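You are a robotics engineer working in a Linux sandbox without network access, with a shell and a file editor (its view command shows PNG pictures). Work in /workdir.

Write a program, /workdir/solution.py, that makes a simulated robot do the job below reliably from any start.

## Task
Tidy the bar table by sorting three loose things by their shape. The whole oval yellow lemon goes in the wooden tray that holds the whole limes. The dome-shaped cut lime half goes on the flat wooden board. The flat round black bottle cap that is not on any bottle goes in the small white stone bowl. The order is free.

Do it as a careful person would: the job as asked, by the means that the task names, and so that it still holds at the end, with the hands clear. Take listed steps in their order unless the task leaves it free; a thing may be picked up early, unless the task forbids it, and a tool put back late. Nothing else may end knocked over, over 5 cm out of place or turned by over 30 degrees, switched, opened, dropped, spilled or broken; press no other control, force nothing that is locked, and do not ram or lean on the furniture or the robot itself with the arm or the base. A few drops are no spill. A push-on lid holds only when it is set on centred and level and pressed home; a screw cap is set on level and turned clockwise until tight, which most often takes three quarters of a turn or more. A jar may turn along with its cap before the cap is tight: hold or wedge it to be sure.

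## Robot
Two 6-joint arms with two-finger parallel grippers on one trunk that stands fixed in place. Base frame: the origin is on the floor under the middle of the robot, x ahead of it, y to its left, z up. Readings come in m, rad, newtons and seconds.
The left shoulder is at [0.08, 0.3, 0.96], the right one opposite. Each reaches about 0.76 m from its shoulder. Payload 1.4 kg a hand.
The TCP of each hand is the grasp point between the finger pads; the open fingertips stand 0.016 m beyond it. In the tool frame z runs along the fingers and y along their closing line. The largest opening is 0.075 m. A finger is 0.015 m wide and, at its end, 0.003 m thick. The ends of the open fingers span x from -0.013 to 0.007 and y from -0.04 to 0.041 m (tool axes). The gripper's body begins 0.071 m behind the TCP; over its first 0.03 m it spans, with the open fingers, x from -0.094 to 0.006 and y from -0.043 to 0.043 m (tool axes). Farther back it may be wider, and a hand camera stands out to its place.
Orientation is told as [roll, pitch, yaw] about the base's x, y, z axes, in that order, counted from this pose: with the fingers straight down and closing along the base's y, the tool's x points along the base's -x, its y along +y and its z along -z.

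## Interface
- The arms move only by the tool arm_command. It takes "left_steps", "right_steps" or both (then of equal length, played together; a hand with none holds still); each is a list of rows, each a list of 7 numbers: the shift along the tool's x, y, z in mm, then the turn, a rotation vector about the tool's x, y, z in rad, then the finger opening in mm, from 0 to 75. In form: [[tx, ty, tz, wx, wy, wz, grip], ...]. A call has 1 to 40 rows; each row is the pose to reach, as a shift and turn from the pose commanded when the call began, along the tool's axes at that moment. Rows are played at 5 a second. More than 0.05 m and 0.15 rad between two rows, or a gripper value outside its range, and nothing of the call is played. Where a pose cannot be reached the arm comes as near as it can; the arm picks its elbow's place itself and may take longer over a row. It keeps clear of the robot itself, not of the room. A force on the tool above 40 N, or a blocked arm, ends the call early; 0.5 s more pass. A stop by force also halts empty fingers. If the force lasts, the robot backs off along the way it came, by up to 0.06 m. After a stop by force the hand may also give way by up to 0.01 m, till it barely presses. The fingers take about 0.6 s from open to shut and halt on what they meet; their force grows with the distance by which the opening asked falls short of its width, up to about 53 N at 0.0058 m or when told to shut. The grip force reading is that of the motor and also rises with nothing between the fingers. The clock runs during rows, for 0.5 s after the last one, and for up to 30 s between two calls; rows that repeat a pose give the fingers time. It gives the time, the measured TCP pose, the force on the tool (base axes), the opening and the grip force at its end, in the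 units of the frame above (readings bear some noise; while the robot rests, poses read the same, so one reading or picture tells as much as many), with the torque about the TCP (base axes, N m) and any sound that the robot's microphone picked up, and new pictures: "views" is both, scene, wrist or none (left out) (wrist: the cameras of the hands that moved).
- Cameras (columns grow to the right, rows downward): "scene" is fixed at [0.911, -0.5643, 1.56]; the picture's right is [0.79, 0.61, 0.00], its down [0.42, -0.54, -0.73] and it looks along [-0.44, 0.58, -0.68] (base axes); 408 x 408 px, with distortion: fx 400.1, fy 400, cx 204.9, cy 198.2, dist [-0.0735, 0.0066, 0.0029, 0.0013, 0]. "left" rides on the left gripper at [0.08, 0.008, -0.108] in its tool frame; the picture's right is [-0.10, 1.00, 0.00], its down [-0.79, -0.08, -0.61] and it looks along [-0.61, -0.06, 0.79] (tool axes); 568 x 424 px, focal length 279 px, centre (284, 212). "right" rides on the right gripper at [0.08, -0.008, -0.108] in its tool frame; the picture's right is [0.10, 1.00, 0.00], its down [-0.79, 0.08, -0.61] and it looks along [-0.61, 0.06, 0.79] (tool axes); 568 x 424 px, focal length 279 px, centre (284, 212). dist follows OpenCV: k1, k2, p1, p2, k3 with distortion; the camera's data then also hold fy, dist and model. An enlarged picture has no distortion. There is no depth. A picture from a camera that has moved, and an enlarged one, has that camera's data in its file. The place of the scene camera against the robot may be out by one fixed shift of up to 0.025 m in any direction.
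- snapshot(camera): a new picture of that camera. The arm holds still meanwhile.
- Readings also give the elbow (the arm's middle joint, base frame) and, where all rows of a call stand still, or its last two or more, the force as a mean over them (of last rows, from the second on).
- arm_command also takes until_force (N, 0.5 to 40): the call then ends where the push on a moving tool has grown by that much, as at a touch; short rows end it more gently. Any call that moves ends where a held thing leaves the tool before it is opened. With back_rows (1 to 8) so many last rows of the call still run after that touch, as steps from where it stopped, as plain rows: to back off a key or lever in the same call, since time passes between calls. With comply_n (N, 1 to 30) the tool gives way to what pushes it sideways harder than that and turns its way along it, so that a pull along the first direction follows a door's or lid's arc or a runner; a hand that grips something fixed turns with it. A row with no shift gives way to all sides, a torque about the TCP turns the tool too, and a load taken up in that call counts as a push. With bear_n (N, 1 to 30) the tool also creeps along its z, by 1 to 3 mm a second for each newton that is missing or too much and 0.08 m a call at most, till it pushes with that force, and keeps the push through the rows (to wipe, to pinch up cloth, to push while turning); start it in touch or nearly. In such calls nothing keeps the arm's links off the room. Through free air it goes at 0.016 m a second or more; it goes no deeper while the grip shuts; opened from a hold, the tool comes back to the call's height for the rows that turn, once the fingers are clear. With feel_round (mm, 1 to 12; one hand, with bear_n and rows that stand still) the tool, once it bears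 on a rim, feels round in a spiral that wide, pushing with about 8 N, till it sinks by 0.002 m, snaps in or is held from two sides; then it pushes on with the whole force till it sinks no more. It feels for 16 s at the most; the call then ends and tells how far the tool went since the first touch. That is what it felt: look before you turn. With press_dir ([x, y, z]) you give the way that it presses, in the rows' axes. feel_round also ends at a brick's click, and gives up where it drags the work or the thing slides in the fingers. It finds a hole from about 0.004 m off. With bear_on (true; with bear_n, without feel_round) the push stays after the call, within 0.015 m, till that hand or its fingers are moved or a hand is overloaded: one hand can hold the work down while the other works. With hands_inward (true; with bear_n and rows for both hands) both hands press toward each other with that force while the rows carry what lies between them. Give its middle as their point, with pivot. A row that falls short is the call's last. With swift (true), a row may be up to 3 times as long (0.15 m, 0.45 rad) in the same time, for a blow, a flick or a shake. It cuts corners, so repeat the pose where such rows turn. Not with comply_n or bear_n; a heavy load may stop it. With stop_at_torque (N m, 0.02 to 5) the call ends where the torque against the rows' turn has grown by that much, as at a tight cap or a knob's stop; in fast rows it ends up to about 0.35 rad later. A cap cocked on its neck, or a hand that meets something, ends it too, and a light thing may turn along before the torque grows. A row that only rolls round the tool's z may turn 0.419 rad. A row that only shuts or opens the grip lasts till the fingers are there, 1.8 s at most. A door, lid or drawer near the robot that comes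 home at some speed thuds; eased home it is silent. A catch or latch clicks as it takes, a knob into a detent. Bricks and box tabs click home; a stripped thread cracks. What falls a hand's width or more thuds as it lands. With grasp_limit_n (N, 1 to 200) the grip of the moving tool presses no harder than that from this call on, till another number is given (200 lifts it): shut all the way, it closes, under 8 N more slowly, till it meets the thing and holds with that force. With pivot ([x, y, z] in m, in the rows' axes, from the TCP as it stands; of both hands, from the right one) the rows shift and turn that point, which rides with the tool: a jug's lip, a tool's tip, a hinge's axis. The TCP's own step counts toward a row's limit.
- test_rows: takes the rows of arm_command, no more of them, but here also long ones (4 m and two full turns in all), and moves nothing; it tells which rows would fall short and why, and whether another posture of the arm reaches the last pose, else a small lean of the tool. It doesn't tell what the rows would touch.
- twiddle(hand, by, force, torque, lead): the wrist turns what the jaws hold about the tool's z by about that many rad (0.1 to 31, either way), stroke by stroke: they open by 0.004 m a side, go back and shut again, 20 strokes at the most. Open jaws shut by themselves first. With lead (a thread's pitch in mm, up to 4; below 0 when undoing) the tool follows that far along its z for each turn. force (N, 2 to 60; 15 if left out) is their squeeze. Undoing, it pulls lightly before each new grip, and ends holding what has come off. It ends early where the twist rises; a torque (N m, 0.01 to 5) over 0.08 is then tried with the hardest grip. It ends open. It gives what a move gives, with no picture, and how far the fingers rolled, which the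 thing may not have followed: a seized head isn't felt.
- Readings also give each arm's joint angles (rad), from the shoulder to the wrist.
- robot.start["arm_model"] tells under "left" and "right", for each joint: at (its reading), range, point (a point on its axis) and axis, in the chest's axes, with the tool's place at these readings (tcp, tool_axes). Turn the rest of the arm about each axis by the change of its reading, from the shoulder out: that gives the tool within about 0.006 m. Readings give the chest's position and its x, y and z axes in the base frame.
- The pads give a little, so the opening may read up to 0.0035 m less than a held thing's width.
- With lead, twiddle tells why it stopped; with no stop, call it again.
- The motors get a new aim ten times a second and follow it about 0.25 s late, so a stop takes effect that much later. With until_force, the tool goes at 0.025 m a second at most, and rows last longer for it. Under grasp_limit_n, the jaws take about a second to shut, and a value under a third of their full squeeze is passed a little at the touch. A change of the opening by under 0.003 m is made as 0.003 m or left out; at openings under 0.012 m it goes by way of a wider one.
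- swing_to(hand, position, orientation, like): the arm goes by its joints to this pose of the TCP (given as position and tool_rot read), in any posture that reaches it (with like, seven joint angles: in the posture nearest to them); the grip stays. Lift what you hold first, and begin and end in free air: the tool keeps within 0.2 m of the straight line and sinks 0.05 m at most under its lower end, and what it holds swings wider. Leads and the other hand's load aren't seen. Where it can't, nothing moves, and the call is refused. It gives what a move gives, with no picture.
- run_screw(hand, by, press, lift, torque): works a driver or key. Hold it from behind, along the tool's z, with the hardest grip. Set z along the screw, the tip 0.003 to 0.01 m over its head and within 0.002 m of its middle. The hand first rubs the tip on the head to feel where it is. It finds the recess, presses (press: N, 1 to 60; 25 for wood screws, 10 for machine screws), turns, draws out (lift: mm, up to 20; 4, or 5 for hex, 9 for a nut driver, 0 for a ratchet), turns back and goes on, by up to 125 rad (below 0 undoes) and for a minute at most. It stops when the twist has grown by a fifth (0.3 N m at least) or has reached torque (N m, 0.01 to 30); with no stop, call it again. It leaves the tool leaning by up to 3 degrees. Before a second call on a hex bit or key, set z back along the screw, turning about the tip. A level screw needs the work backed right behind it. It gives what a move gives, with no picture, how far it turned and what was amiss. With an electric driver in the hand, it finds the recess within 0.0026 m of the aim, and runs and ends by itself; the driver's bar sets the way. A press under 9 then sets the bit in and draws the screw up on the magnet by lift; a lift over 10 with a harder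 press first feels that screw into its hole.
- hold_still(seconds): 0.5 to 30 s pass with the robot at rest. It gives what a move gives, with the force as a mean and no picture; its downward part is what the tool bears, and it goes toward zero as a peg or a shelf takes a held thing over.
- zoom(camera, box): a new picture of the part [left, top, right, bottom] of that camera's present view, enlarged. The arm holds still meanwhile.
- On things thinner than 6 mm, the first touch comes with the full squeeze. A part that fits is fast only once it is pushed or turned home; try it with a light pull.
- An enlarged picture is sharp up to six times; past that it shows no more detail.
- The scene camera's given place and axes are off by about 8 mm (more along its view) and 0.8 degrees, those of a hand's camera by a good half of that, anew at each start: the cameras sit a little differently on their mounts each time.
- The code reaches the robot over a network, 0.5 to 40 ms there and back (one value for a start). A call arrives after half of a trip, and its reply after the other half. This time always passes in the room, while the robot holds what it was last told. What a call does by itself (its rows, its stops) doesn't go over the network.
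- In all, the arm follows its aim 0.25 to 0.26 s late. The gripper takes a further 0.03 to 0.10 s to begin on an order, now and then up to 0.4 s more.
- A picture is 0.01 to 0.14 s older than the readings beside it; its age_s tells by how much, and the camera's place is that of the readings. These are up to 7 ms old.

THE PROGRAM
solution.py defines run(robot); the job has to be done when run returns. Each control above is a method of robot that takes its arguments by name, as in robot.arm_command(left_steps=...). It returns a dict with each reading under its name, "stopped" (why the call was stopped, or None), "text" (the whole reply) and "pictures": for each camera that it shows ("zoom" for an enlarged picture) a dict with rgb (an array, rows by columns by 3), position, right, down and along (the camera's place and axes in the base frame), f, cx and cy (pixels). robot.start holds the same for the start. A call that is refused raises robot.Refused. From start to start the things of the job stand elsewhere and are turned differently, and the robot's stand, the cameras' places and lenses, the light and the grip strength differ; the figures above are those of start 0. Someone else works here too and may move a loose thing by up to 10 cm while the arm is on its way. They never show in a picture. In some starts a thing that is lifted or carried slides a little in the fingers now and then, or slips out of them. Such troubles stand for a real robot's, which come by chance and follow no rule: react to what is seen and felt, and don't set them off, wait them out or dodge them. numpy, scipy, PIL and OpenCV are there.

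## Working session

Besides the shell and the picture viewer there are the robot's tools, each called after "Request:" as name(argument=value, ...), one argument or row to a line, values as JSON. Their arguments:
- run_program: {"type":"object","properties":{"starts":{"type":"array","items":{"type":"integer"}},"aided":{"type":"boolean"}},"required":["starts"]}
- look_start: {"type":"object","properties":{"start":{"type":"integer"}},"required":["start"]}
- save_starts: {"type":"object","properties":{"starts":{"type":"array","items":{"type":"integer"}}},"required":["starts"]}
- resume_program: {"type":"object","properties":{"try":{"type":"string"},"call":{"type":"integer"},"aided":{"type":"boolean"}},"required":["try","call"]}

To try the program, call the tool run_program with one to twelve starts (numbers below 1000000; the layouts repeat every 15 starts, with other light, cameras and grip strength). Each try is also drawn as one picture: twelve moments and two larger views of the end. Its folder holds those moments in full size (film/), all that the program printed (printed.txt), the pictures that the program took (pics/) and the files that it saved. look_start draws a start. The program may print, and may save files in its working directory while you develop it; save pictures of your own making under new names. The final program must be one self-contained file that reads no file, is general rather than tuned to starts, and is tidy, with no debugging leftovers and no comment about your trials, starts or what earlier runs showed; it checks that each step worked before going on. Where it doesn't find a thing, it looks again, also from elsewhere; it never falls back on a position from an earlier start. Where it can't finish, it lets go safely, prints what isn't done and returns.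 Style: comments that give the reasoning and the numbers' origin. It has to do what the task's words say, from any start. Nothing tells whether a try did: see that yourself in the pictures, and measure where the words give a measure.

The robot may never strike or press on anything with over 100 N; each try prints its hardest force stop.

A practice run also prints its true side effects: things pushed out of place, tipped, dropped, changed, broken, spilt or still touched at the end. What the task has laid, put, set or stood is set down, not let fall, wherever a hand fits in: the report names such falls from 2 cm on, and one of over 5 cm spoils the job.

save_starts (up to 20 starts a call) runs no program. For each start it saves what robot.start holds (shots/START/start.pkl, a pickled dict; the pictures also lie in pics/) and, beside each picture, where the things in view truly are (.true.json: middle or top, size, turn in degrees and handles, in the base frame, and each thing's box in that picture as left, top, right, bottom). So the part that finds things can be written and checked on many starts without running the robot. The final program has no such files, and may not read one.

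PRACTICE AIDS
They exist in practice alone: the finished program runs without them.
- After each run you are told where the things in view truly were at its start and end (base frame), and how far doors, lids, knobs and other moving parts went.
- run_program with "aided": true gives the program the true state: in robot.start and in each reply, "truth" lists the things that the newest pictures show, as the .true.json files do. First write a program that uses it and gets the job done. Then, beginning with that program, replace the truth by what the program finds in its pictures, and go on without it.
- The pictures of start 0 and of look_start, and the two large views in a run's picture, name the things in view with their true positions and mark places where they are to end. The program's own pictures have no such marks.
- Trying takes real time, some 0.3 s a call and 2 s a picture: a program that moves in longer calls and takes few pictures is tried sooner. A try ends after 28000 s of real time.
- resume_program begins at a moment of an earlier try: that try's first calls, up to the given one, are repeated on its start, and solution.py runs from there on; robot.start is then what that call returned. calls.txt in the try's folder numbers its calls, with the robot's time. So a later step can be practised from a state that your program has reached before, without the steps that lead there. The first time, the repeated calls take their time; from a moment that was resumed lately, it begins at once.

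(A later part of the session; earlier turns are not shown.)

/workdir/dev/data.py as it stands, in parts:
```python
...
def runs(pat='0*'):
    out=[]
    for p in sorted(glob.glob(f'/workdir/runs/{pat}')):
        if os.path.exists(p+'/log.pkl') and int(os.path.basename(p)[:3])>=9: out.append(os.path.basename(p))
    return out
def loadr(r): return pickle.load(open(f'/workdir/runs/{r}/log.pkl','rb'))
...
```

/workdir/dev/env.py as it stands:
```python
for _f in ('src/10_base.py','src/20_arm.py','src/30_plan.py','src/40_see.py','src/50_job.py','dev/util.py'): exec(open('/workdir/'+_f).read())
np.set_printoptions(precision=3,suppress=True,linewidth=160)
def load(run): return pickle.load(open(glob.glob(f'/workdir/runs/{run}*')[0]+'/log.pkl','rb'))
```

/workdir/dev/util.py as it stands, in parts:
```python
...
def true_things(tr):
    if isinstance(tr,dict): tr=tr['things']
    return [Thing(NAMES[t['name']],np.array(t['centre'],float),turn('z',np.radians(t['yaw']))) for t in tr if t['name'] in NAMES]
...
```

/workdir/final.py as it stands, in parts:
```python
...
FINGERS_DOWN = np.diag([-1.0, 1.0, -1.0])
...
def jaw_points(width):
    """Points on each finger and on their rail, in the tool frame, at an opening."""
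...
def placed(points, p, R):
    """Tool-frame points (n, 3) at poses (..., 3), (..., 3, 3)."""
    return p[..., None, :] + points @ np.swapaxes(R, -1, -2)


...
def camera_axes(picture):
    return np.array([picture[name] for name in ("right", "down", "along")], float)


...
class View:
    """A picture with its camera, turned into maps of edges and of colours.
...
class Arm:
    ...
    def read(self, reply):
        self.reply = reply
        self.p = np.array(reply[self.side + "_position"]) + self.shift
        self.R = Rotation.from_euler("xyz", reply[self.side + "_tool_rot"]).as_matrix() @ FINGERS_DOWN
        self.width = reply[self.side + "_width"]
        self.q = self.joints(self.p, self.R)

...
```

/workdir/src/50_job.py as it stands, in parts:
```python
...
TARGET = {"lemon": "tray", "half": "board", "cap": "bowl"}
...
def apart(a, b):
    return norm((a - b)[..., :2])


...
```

Request:
run_program(
  starts=[16,17,19,20,21,23,24,27],
  aided=true,
)

```text
start 16: the program ran to its end; ended at 165 s after 84 calls; force stops 0; side effects: none; picture: runs/013_start16/film.png
truly, at the start (base frame, m): lemon middle [0.457, -0.045, 0.928], turned 139.0 degrees; wooden fruit tray middle [0.65, -0.13, 0.917], turned 0.0 degrees; lime half middle [0.441, 0.18, 0.913], turned 30.0 degrees; wooden board middle [0.639, 0.313, 0.911], turned 96.0 degrees; whiskey cap middle [0.54, 0.055, 0.907], turned -70.0 degrees; white mortar middle [0.67, 0.05, 0.925], turned -90.0 degrees; lime middle [0.579, -0.163, 0.929], turned -82.0 degrees; lime middle [0.581, -0.088, 0.929], turned -92.0 degrees; lime middle [0.649, -0.165, 0.929], turned -82.0 degrees; lime middle [0.651, -0.09, 0.929], turned -92.0 degrees; tongs middle [0.745, -0.365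, 0.915], turned -86.0 degrees
truly, at the end (base frame, m): lemon middle [0.728, -0.133, 0.934], turned 54.0 degrees; wooden fruit tray middle [0.651, -0.13, 0.917], turned 0.0 degrees; lime half middle [0.622, 0.349, 0.935], turned 54.0 degrees; wooden board middle [0.639, 0.313, 0.911], turned 96.0 degrees; whiskey cap middle [0.687, 0.041, 0.919], turned -50.0 degrees; white mortar middle [0.67, 0.05, 0.925], turned -90.0 degrees

start 17: the program ran to its end; ended at 203 s after 103 calls; force stops 0; side effects: none; picture: runs/013_start17/film.png
truly, at the start (base frame, m): lemon middle [0.496, -0.067, 0.928], turned 3.0 degrees; wooden fruit tray middle [0.574, -0.225, 0.917], turned -165.0 degrees; lime half middle [0.494, 0.131, 0.913], turned -44.0 degrees; wooden board middle [0.71, 0.2, 0.911], turned 0.0 degrees; whiskey cap middle [0.59, 0.005, 0.907], turned -70.0 degrees; white mortar middle [0.735, 0.011, 0.925], turned -164.0 degrees; lime middle [0.583, -0.264, 0.929], turned 103.0 degrees; lime middle [0.566, -0.191, 0.929], turned 113.0 degrees; lime middle [0.651, -0.248, 0.929], turned 103.0 degrees; lime middle [0.634, -0.175, 0.929], turned 113.0 degrees
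truly, at the end (base frame, m): lemon middle [0.496, -0.067, 0.928], turned 3.0 degrees; wooden fruit tray middle [0.574, -0.225, 0.917], turned -165.0 degrees; lime half middle [0.634, 0.214, 0.935], turned -52.0 degrees; wooden board middle [0.71, 0.2, 0.911], turned 0.0 degrees; whiskey cap middle [0.722, 0.003, 0.919], turned -97.0 degrees; white mortar middle [0.733, 0.01, 0.925], turned -166.0 degrees

start 19: the program ran to its end; ended at 176 s after 101 calls; force stops 0; side effects: none; picture: runs/013_start19/film.png
truly, at the start (base frame, m): lemon middle [0.512, -0.165, 0.928], turned 66.0 degrees; wooden fruit tray middle [0.7, -0.18, 0.917], turned 0.0 degrees; lime half middle [0.495, 0.114, 0.913], turned -156.0 degrees; wooden board middle [0.71, 0.2, 0.911], turned 0.0 degrees; whiskey cap middle [0.59, 0.005, 0.907], turned -70.0 degrees; white mortar middle [0.746, 0.003, 0.925], turned 180.0 degrees; lime middle [0.629, -0.213, 0.929], turned -82.0 degrees; lime middle [0.631, -0.138, 0.929], turned -92.0 degrees; lime middle [0.699, -0.215, 0.929], turned -82.0 degrees; lime middle [0.701, -0.14, 0.929], turned -92.0 degrees; tongs middle [0.795, -0.415, 0.915], turned -86.0 degrees
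truly, at the end (base frame, m): lemon middle [0.779, -0.205, 0.936], turned 39.0 degrees; wooden fruit tray middle [0.7, -0.18, 0.917], turned 0.0 degrees; lime half middle [0.645, 0.217, 0.935], turned -147.0 degrees; wooden board middle [0.71, 0.2, 0.911], turned 0.0 degrees; whiskey cap middle [0.73, 0.003, 0.919], turned -75.0 degrees; white mortar middle [0.746, 0.003, 0.925], turned -180.0 degrees

start 20: the program ran to its end; ended at 168 s after 85 calls; force stops 0; side effects: none; picture: runs/013_start20/film.png
truly, at the start (base frame, m): lemon middle [0.463, -0.055, 0.928], turned 99.0 degrees; wooden fruit tray middle [0.556, -0.291, 0.917], turned -9.0 degrees; lime half middle [0.455, 0.092, 0.913], turned 111.0 degrees; wooden board middle [0.654, 0.228, 0.911], turned 95.0 degrees; whiskey cap middle [0.54, -0.045, 0.907], turned -70.0 degrees; white mortar middle [0.702, -0.033, 0.925], turned -174.0 degrees; lime middle [0.481, -0.312, 0.929], turned -91.0 degrees; lime middle [0.495, -0.239, 0.929], turned -101.0 degrees; lime middle [0.55, -0.325, 0.929], turned -91.0 degrees; lime middle [0.563, -0.252, 0.929], turned -101.0 degrees
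truly, at the end (base frame, m): lemon middle [0.62, -0.311, 0.934], turned 44.0 degrees; wooden fruit tray middle [0.556, -0.291, 0.917], turned -9.0 degrees; lime half middle [0.632, 0.295, 0.935], turned 137.0 degrees; wooden board middle [0.654, 0.228, 0.911], turned 95.0 degrees; whiskey cap middle [0.707, -0.029, 0.919], turned -78.0 degrees; white mortar middle [0.701, -0.033, 0.925], turned -175.0 degrees; lime middle [0.481, -0.312, 0.929], turned -91.0 degrees

start 21: the program ran to its end; ended at 161 s after 88 calls; force stops 0; side effects: none; picture: runs/013_start21/film.png
truly, at the start (base frame, m): lemon middle [0.469, -0.042, 0.928], turned -124.0 degrees; wooden fruit tray middle [0.65, -0.13, 0.917], turned 0.0 degrees; lime half middle [0.446, 0.127, 0.913], turned 89.0 degrees; wooden board middle [0.567, 0.313, 0.911], turned 168.0 degrees; whiskey cap middle [0.54, 0.055, 0.907], turned -70.0 degrees; white mortar middle [0.743, 0.065, 0.925], turned -54.0 degrees; lime middle [0.579, -0.163, 0.929], turned -82.0 degrees; lime middle [0.581, -0.088, 0.929], turned -92.0 degrees; lime middle [0.649, -0.165, 0.929], turned -82.0 degrees; lime middle [0.651, -0.09, 0.929], turned -92.0 degrees; tongs middle [0.745, -0.365, 0.915], turned -86.0 degrees
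truly, at the end (base frame, m): lemon middle [0.731, -0.145, 0.935], turned -125.0 degrees; wooden fruit tray middle [0.65, -0.13, 0.917], turned 0.0 degrees; lime half middle [0.552, 0.314, 0.935], turned 114.0 degrees; wooden board middle [0.567, 0.313, 0.911], turned 168.0 degrees; whiskey cap middle [0.736, 0.071, 0.919], turned -78.0 degrees; white mortar middle [0.743, 0.065, 0.925], turned -54.0 degrees

start 23: the program ran to its end; ended at 176 s after 96 calls; force stops 0; side effects: none; picture: runs/013_start23/film.png
truly, at the start (base frame, m): lemon middle [0.442, -0.227, 0.928], turned -36.0 degrees; wooden fruit tray middle [0.65, -0.23, 0.917], turned 0.0 degrees; lime half middle [0.461, -0.083, 0.913], turned 173.0 degrees; wooden board middle [0.594, 0.237, 0.911], turned -177.0 degrees; whiskey cap middle [0.54, -0.045, 0.907], turned -70.0 degrees; white mortar middle [0.714, -0.045, 0.925], turned -110.0 degrees; lime middle [0.579, -0.263, 0.929], turned -82.0 degrees; lime middle [0.581, -0.188, 0.929], turned -92.0 degrees; lime middle [0.649, -0.265, 0.929], turned -82.0 degrees; lime middle [0.651, -0.19, 0.929], turned -92.0 degrees
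truly, at the end (base frame, m): lemon middle [0.73, -0.236, 0.934], turned 49.0 degrees; wooden fruit tray middle [0.65, -0.23, 0.917], turned 0.0 degrees; lime half middle [0.551, 0.241, 0.935], turned -150.0 degrees; wooden board middle [0.594, 0.237, 0.911], turned -177.0 degrees; whiskey cap middle [0.724, -0.041, 0.919], turned -80.0 degrees; white mortar middle [0.714, -0.045, 0.925], turned -109.0 degrees

start 24: the program ran to its end; ended at 163 s after 84 calls; force stops 0; side effects: none; picture: runs/013_start24/film.png
truly, at the start (base frame, m): lemon middle [0.493, -0.021, 0.928], turned 157.0 degrees; wooden fruit tray middle [0.7, -0.18, 0.917], turned 0.0 degrees; lime half middle [0.498, 0.09, 0.913], turned 11.0 degrees; wooden board middle [0.717, 0.26, 0.911], turned -180.0 degrees; whiskey cap middle [0.59, 0.005, 0.907], turned -70.0 degrees; white mortar middle [0.755, -0.002, 0.925], turned -179.0 degrees; lime middle [0.629, -0.213, 0.929], turned -82.0 degrees; lime middle [0.631, -0.138, 0.929], turned -92.0 degrees; lime middle [0.699, -0.215, 0.929], turned -82.0 degrees; lime middle [0.701, -0.14, 0.929], turned -92.0 degrees; tongs middle [0.795, -0.415, 0.915], turned -86.0 degrees
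truly, at the end (base frame, m): lemon middle [0.782, -0.182, 0.935], turned -131.0 degrees; wooden fruit tray middle [0.7, -0.18, 0.917], turned 0.0 degrees; lime half middle [0.651, 0.267, 0.935], turned 35.0 degrees; wooden board middle [0.717, 0.26, 0.911], turned -180.0 degrees; whiskey cap middle [0.738, -0.003, 0.919], turned -81.0 degrees; white mortar middle [0.755, -0.002, 0.925], turned -179.0 degrees

start 27: the program ran to its end; ended at 168 s after 85 calls; force stops 0; side effects: none; picture: runs/013_start27/film.png
truly, at the start (base frame, m): lemon middle [0.418, -0.273, 0.928], turned -93.0 degrees; wooden fruit tray middle [0.6, -0.28, 0.917], turned 0.0 degrees; lime half middle [0.397, -0.071, 0.913], turned -162.0 degrees; wooden board middle [0.578, 0.103, 0.911], turned -174.0 degrees; whiskey cap middle [0.49, -0.095, 0.907], turned -70.0 degrees; white mortar middle [0.755, -0.105, 0.925], turned 14.0 degrees; lime middle [0.529, -0.313, 0.929], turned -82.0 degrees; lime middle [0.531, -0.238, 0.929], turned -92.0 degrees; lime middle [0.599, -0.315, 0.929], turned -82.0 degrees; lime middle [0.601, -0.24, 0.929], turned -92.0 degrees; tongs middle [0.695, -0.515, 0.915], turned -86.0 degrees
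truly, at the end (base frame, m): lemon middle [0.677, -0.267, 0.934], turned 140.0 degrees; wooden fruit tray middle [0.6, -0.28, 0.917], turned 0.0 degrees; lime half middle [0.533, 0.095, 0.935], turned -133.0 degrees; wooden board middle [0.578, 0.103, 0.911], turned -174.0 degrees; whiskey cap middle [0.741, -0.1, 0.919], turned -82.0 degrees; white mortar middle [0.754, -0.105, 0.925], turned 15.0 degrees; lime middle [0.529, -0.313, 0.929], turned -82.0 degrees
```

```bash
cd /workdir && head -12 runs/013_start17/out.txt | cut -c1-260; echo; for r in 16 17 19 20 21 23 24 27; do echo == $r; grep -v -E '^ *[0-9]+ (survey|sight|plan_grasp|set_grip)' runs/013_start$r/out.txt | grep -E 'align|^[a-zA-Z]|SHORT' | cut -c1-200; done
```

```text
 11 survey lift 0.016 changed 0.000 [bowl[757  12 924]@1.01 tray[ 597 -222  917]@0.60 board[732 201 911]@0.95 lemon[523 -64 928]@1.02 half[517 133 913]@0.98 cap[613   7 907]@0.86 lime[ 674 -243  929]@0.96 lime[ 656 -171  929]@0.95 lime[ 589 -186  929]@0.86 lim
 11 plan_grasp right lemon 0.04 [519 -64 932] tilt 20
 11 plan_release right 0.01 [ 531 -234  939] thing [ 535 -234  935] tilt 17 gap 1
 14 align right False shift [0 0 0] mount [-4  0  4] [lime[ 649 -251  923]@0.65 lime[ 631 -179  923]@0.74 lime[ 565 -193  928]@0.04 lime[ 580 -266  928]@0.12]
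lemon: could not align
 20 survey lift 0.016 changed 0.000 [bowl[757  12 924]@1.03 tray[ 597 -222  917]@0.60 board[732 201 911]@0.95 lemon[523 -64 928]@1.02 half[517 133 913]@0.98 cap[613   7 907]@0.86 lime[ 674 -243  929]@0.98 lime[ 656 -171  929]@0.95 lime[ 589 -186  929]@0.87 lim
 20 plan_grasp right lemon 0.04 [519 -64 932] tilt 20
 20 plan_release right 0.01 [ 532 -235  939] thing [ 535 -234  935] tilt 17 gap 1
 23 align right False shift [0 0 0] mount [-4  1  5] [lime[ 647 -251  925]@0.68 lime[ 630 -178  924]@0.73 lime[ 564 -192  930]@0.05 lime[ 579 -265  930]@0.12]
lemon: could not align
 29 survey lift 0.016 changed 0.000 [bowl[757  12 924]@1.04 tray[ 597 -222  917]@0.59 board[732 201 911]@0.95 lemon[523 -64 928]@1.02 half[517 133 913]@0.98 cap[613   7 907]@0.87 lime[ 674 -243  929]@0.97 lime[ 656 -171  929]@0.95 lime[ 589 -186  929]@0.87 lim
 29 plan_grasp right lemon 0.04 [519 -64 932] tilt 20

== 16
 14 align right True shift [ -6 -21   3] mount [ 4  4 -2] [lime[652 -89 928]@0.79 lime[583 -85 927]@0.90 lime[ 649 -163  926]@0.71]
 27 align right True shift [ -8 -11  -2] mount [ 5  5 -4] [lime[ 644 -105  930]@0.68 lime[ 640 -179  927]@0.55]
 51 align left False shift [ -4 -13   0] mount [ 4  4 -2] [lime[ 644 -105  930]@0.68 lime[ 640 -179  927]@0.55]
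 74 align left True shift [ -3 -15  -3] mount [ 5  4 -3] [bowl[700   7 930]@0.65]
All three things are sorted.
== 17
 14 align right False shift [0 0 0] mount [-4  0  4] [lime[ 649 -251  923]@0.65 lime[ 631 -179  923]@0.74 lime[ 565 -193  928]@0.04 lime[ 580 -266  928]@0.12]
lemon: could not align
 23 align right False shift [0 0 0] mount [-4  1  5] [lime[ 647 -251  925]@0.68 lime[ 630 -178  924]@0.73 lime[ 564 -192  930]@0.05 lime[ 579 -265  930]@0.12]
lemon: could not align
 32 align right False shift [0 0 0] mount [-4  1  5] [lime[ 650 -250  923]@0.65 lime[ 631 -178  923]@0.74 lime[ 565 -193  927]@0.05 lime[ 581 -265  927]@0.12]
lemon: could not align
 41 align right False shift [0 0 0] mount [-4  1  5] [lime[ 651 -250  923]@0.68 lime[ 632 -177  922]@0.73 lime[ 566 -193  926]@0.06 lime[ 582 -265  927]@0.09]
lemon: could not align
 51 align left True shift [ 30   6 -17] mount [ 5  5 -6] [lime[ 646 -253  955]@0.48 lime[ 628 -181  950]@0.56 lime[ 562 -196  948]@0.65 lime[ 578 -268  953]@0.63]
 67 align left False shift [32  0 -4] mount [ 5  5 -6] [lime[ 646 -253  955]@0.48 lime[ 628 -181  950]@0.56 lime[ 562 -196  948]@0.65 lime[ 578 -268  953]@0.63]
 94 align left True shift [ 22   7 -11] mount [ 5  5 -6] [bowl[780   7 935]@0.64]
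Not done: lemon
== 19
 14 align right True shift [-12  -4   4] mount [0 0 0] [lime[ 625 -205  923]@0.47 lime[ 695 -209  921]@0.62 lime[ 630 -131  928]@0.69 lime[ 699 -135  925]@0.69]
 33 align right False shift [-7  4  3] mount [ 0 -3  2] [lime[ 625 -205  923]@0.47 lime[ 695 -209  921]@0.62 lime[ 630 -131  928]@0.69 lime[ 699 -135  925]@0.69]
 63 align left False shift [-9 -9 -2] mount [ 4 -4 -7] [lime[ 625 -205  923]@0.47 lime[ 695 -209  921]@0.62 lime[ 630 -131  928]@0.69 lime[ 699 -135  925]@0.69]
 92 align right False shift [-9  2  3] mount [ 0 -3  2] [bowl[760  10 917]@0.38]
All three things are sorted.
== 20
 14 align right True shift [17  8  2] mount [-5  2 12] [lime[ 549 -322  925]@0.76 lime[ 499 -233  927]@0.33 lime[ 566 -248  928]@0.80]
 30 align right True shift [25 13  1] mount [-5  2 12] [lime[ 591 -238  934]@0.93]
 53 align left False shift [8 4 4] mount [ 4 -3 -3] [lime[ 591 -238  934]@0.93]
 76 align right True shift [12  8 -2] mount [-5  2 12] [bowl[739 -16 922]@0.71]
All three things are sorted.
== 21
 14 align right True shift [-15   5   2] mount [ 3 -1 -1] [lime[ 649 -167  924]@0.67 lime[ 577 -164  927]@0.42 lime[581 -90 926]@0.77 lime[652 -91 924]@0.72]
 27 align right False shift [-13   7   1] mount [ 3 -1 -1] [lime[ 655 -144  919]@0.47 lime[650 -69 925]@0.36]
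 54 align left False shift [-13   2   7] mount [ 5  3 -5] [lime[ 655 -144  919]@0.47 lime[650 -69 925]@0.36]
 78 align left True shift [-14   3   8] mount [ 5  3 -5] [bowl[744  64 925]@0.46]
All three things are sorted.
== 23
 14 align right True shift [ 3 -2  2] mount [-1  0  4] [lime[ 650 -269  930]@0.67 lime[ 582 -194  924]@0.53 lime[ 652 -196  925]@0.73]
 33 align right True shift [ 5 -5  2] mount [-2  0  3] [lime[ 666 -192  925]@0.71]
 63 align left False shift [ 1  2 -4] mount [ 0 -2  1] [lime[ 666 -192  925]@0.71]
 86 align right True shift [-5 -1 -1] mount [-2  0  3] [bowl[732 -49 927]@0.69]
All three things are sorted.
== 24
 14 align right True shift [ -6 -12   3] mount [-2 -2  1] [lime[ 704 -215  929]@0.59 lime[ 706 -140  927]@0.76 lime[ 637 -138  925]@0.67]
 27 align right False shift [-7 -8  0] mount [-2 -2  0] [lime[ 708 -130  924]@0.42]
 51 align left False shift [-4 -7 -3] mount [-1  3  0] [lime[ 708 -130  924]@0.42]
 75 align right True shift [ -5 -10  -2] mount [-2 -2  0] [bowl[764  18 930]@0.52]
All three things are sorted.
== 27
 14 align right True shift [-12  -2   2] mount [-3  1  4] [lime[ 534 -236  927]@0.87 lime[ 604 -240  929]@0.83 lime[ 599 -314  929]@0.85]
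 28 align right False shift [-13   1   1] mount [-3  2  3] [lime[ 534 -236  927]@0.87 lime[ 604 -240  929]@0.83 lime[ 599 -314  929]@0.85]
 52 align left True shift [-9  9 -9] mount [ 3 -3 -2] [board[573 105 916]@0.49]
 75 align right True shift [-16  -5   0] mount [-3  2  3] [bowl[ 782 -116  928]@0.68]
All three things are sorted.
```

```bash
cd /workdir && cat >> dev/data.py <<'EOF'

def handview(L,i,load=None):
    "views, p, R of the snapshot at log index i with the program's own shift and mount"
    side=L[i][2]['camera'];d=L[i-1][3]
    dbg=[x for k in range(len(L)) for x in L[k][3].get('dbg',[]) if x['side']==side]
    mount=dbg[-1]['mount']
    R=Rotation.from_euler('xyz',d[side+'_tool_rot']).as_matrix()@FINGERS_DOWN;p=np.array(d[side+'_position'])
    P=pic(L[i][3]);cover=[placed(x,p,R) for x in (*jaw_points(d[side+'_width']),load) if x is not None]
    return [View(P,np.array(P['position'])+R@mount,camera_axes(P),s,cover) for s in (0.4,1)],p,R
def aligns(L): return [i for i,(n,tag,kw,d) in enumerate(L) if n=='snapshot' and tag.startswith('align')]
EOF
cat > dev/r5.py <<'EOF'
exec(open('/workdir/dev/data.py').read())
rows=[]
for r in ('013_start17','013_start19','013_start21','013_start24'):
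    L=loadr(r);A=aligns(L)
    if r.endswith('17'): A=[A[0],A[4],A[-1]]
    else: A=[A[0],A[1],A[3]]
    rows.append(np.hstack([cv2.resize(pic(L[i][3])['rgb'][...,::-1],None,fx=.7,fy=.7,interpolation=cv2.INTER_AREA) for i in A]))
cv2.imwrite('dev/v.png',np.vstack(rows))
EOF
python dev/r5.py
```

```text
(no output)
```

View /workdir/dev/v.png

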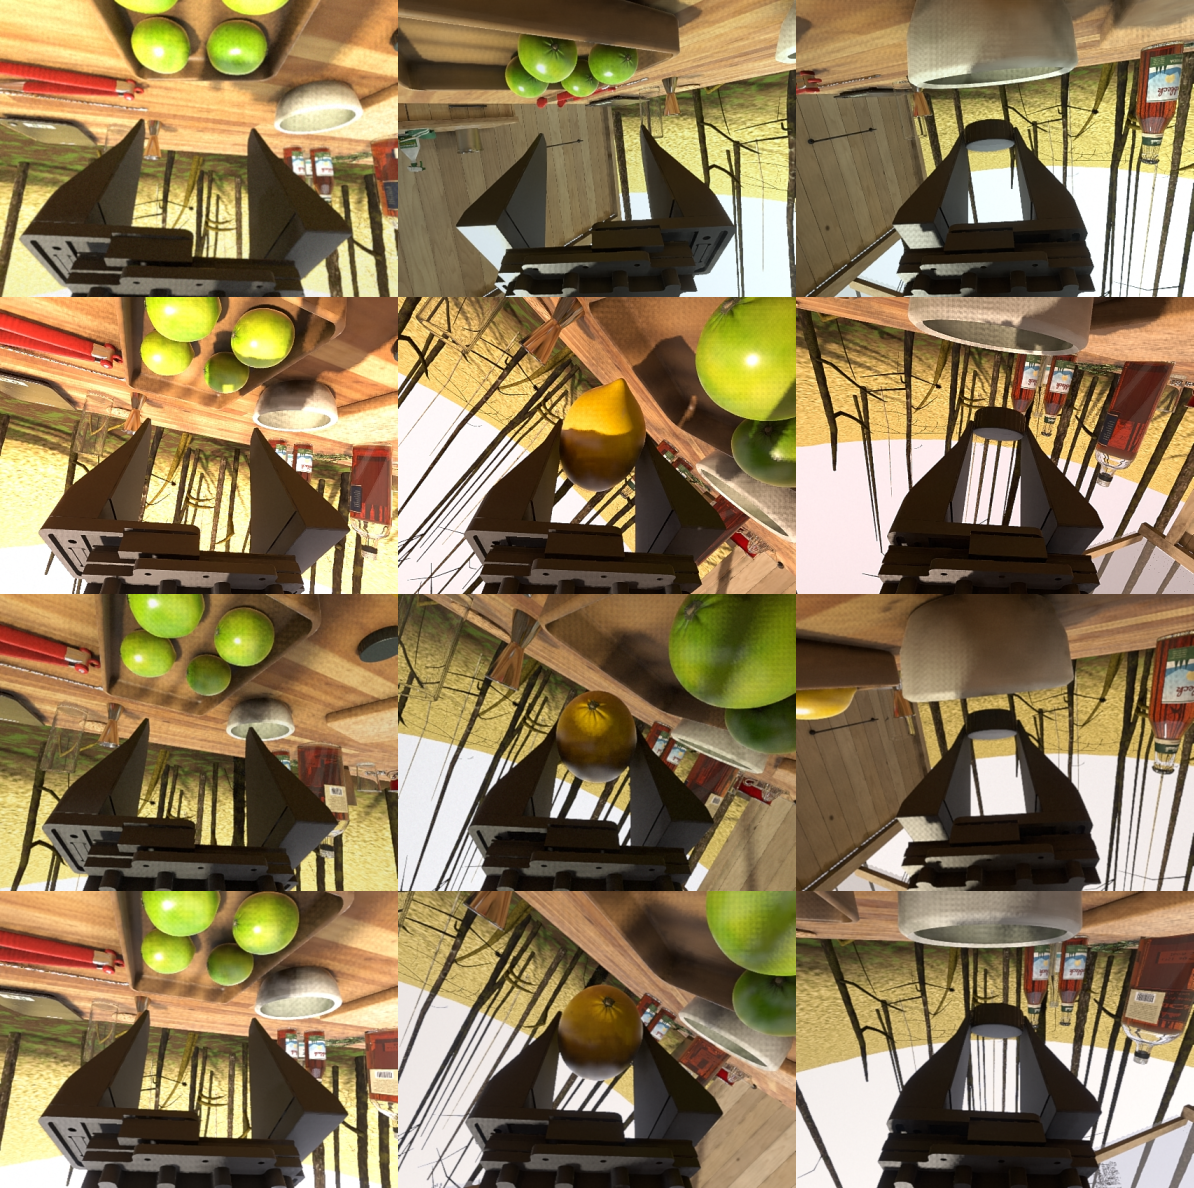

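```bash
cd /workdir && cat > dev/r6.py <<'EOF'
# error of the believed place of the held thing against its target, at the grasp and just before the release
exec(open('/workdir/dev/data.py').read())
def truth(L,i,kind):
    for k in range(i,-1,-1):
        for t in true_things(L[k][3].get('truth') or []):
            if t.kind==kind: return t
def tilt(L,i,kind):
    for t in L[i][3].get('truth') or []:
        if NAMES.get(t['name'])==kind: return t['tilt']
E={k:[] for k in TARGET}
for r in sorted(sum([runs(p) for p in sys.argv[1:]],[])):
    L=loadr(r)
    for i,(n,tag,kw,d) in enumerate(L):
        for x in d.get('dbg',[]):
            if x['n']!='pick': continue
            kind,at,axes=x['r'];s=x['side'];M={k:a for k,a,_ in x['map']}
            def believed(k,shift):
                e=L[k][3];R=Rotation.from_euler('xyz',e[s+'_tool_rot']).as_matrix()@FINGERS_DOWN
                return np.array(e[s+'_position'])+shift+R@at,R
            rel=[k for k in range(i+1,len(L)) if L[k][1].startswith('set_grip') and L[k][0]=='arm_command']
            pr=[(k,y) for k in range(i,len(L)) for y in L[k][3].get('dbg',[]) if y['n']=='plan_release']
            if not rel or not pr: print(r,kind,'no release');continue
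            k=rel[0]-1
            while s+'_position' not in L[k][3]: k-=1
            y=[y for j,y in pr if j<=k][-1];tg=TARGET[kind]
            off=truth(L,0,tg).at-M[tg]
            b0,R0=believed(i,x['shift']);b1,R1=believed(k,y['shift'])
            e0=truth(L,i,kind).at-off-b0;e1=truth(L,k,kind).at-off-b1
            plan=y['r'][1]+y['r'][2]@at;end=truth(L,len(L)-1,kind).at
            E[kind].append(np.r_[e1,b1-plan,truth(L,k,kind).at-off-plan])
            m=lambda v:str(np.round(v*1000).astype(int))
            print(f"{r[4:]:9s} {kind:5s} {s[0]} cost {y['r'][0]:.2f} true-believed grasp {m(e0):14s} release {m(e1):14s} servo {m(b1-plan):14s} drop {m(truth(L,k,kind).at[2]-end[2]):3s} roll {m(apart(end,truth(L,k,kind).at)):3s} tilt {tilt(L,k,kind)} F {np.round(L[k][3][s+'_force'])}")
for k in E:
    if E[k]: print(k,'mean',np.round(np.mean(E[k],0)*1000),'sd',np.round(np.std(E[k],0)*1000))
EOF
python dev/r6.py '013*'
```

```text
start16   lemon r cost 0.11 true-believed grasp [ 1 -6  0]     release [ 2 -7  0]     servo [0 0 0]        drop 10  roll 31  tilt 55 F [-11.  -1.  -2.]
start16   half  l cost 0.07 true-believed grasp [  3 -10   0]  release [  2 -13   0]  servo [-1 -1  1]     drop 1   roll 2   tilt 6 F [-5. -0. -0.]
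start16   cap   l cost 0.16 true-believed grasp [ 1 -4 -1]     release [ 1 -6 -3]     servo [-1  1 -3]     drop 5   roll 0   tilt 17 F [-4.  2.  0.]
start17   half  l cost 0.14 true-believed grasp [-11   1   0]  release [-13   1  -4]  servo [ 1 -2  4]     drop 1   roll 2   tilt 8 F [ 7. -1.  3.]
start17   cap   l cost 0.44 true-believed grasp [-1 -1  0]     release [ 0 -5 -4]     servo [-2 -1 -2]     drop 25  roll 10  tilt 24 F [-10.   5.  -1.]
start19   lemon r cost 0.21 true-believed grasp [-4 -3  0]     release [-11  -3   3]  servo [ 0 -1 -1]     drop 15  roll 21  tilt 53 F [-1. -0. -2.]
start19   half  l cost 0.12 true-believed grasp [-1  4  0]     release [-1  2 -2]     servo [0 0 3]        drop 1   roll 2   tilt 10 F [ 2. -1.  1.]
start19   cap   r cost 0.42 true-believed grasp [-1 -1  0]     release [-4 -1  1]     servo [-1  0  1]     drop 32  roll 11  tilt 27 F [-2. -1.  1.]
start20   lemon r cost 0.03 true-believed grasp [-10  -2   0]  release [-12  -2   1]  servo [-1 -1  0]     drop 4   roll 12  tilt 21 F [-8.  0. -1.]
start20   half  l cost 0.09 true-believed grasp [-2  2  0]     release [-1  4  1]     servo [ 0  0 -1]     drop 1   roll 1   tilt 8 F [-4. -0. -1.]
start20   cap   r cost 0.27 true-believed grasp [-1  1  0]     release [-2  3 -2]     servo [1 1 3]        drop 21  roll 8   tilt 22 F [-7. -4. -0.]
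start21   lemon r cost 0.09 true-believed grasp [7 2 0]        release [ 3 -2  5]     servo [-1  1 -1]     drop 9   roll 12  tilt 44 F [ 4. -0.  0.]
start21   half  l cost 0.02 true-believed grasp [ 0 -2  0]     release [2 1 0]        servo [-2  0  0]     drop 1   roll 1   tilt 1 F [-1.  0.  0.]
start21   cap   l cost 0.35 true-believed grasp [ 0 -1 -1]     release [-5  2  1]     servo [-2  0 -3]     drop 22  roll 5   tilt 24 F [ 8. -2.  0.]
start23   lemon r cost 0.07 true-believed grasp [-2  8  0]     release [ -4   3 -12]  servo [ 4  0 10]     drop 5   roll 24  tilt 51 F [3. 1. 4.]
start23   half  l cost 0.02 true-believed grasp [-4  1  0]     release [-5  0  3]     servo [-1 -2  2]     drop 6   roll 0   tilt 1 F [-5.  1. -2.]
start23   cap   r cost 0.28 true-believed grasp [1 4 0]        release [ 2  1 -1]     servo [ 0  0 -7]     drop 10  roll 4   tilt 21 F [6. 3. 0.]
start24   lemon r cost 0.29 true-believed grasp [3 0 0]        release [ 0  1 -1]     servo [0 0 1]        drop 20  roll 18  tilt 58 F [ 2.  1. -2.]
start24   half  l cost 0.17 true-believed grasp [-2 -2  0]     release [-4 -5 -2]     servo [ 2 -1 -1]     drop 1   roll 2   tilt 9 F [ 8. -1.  4.]
start24   cap   r cost 0.57 true-believed grasp [-2  1  0]     release [-2  1  1]     servo [-1 -1 -3]     drop 36  roll 12  tilt 30 F [-0.  1.  2.]
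start27   lemon r cost 0.07 true-believed grasp [-2  8  0]     release [-2  5 -1]     servo [1 1 2]        drop 7   roll 21  tilt 42 F [ 1. -0.  0.]
start27   half  l cost 0.03 true-believed grasp [-1 -3  0]     release [-7 -9  2]     servo [ 1 -1  0]     drop 3   roll 0   tilt 1 F [-5.  2. -0.]
start27   cap   r cost 0.38 true-believed grasp [-3  0  0]     release [-4  3 -3]     servo [-1 -1 -3]     drop 22  roll 8   tilt 25 F [3. 2. 1.]
lemon mean [-3. -1. -1.  0.  0.  2. -3. -1.  1.] sd [6. 4. 5. 1. 1. 4. 6. 4. 1.]
half mean [-3. -2. -0.  0. -1.  1. -3. -3.  1.] sd [5. 6. 2. 1. 1. 2. 4. 6. 2.]
cap mean [-2. -0. -1. -1. -0. -2. -3. -0. -3.] sd [2. 3. 2. 1. 1. 3. 3. 3. 3.]
```

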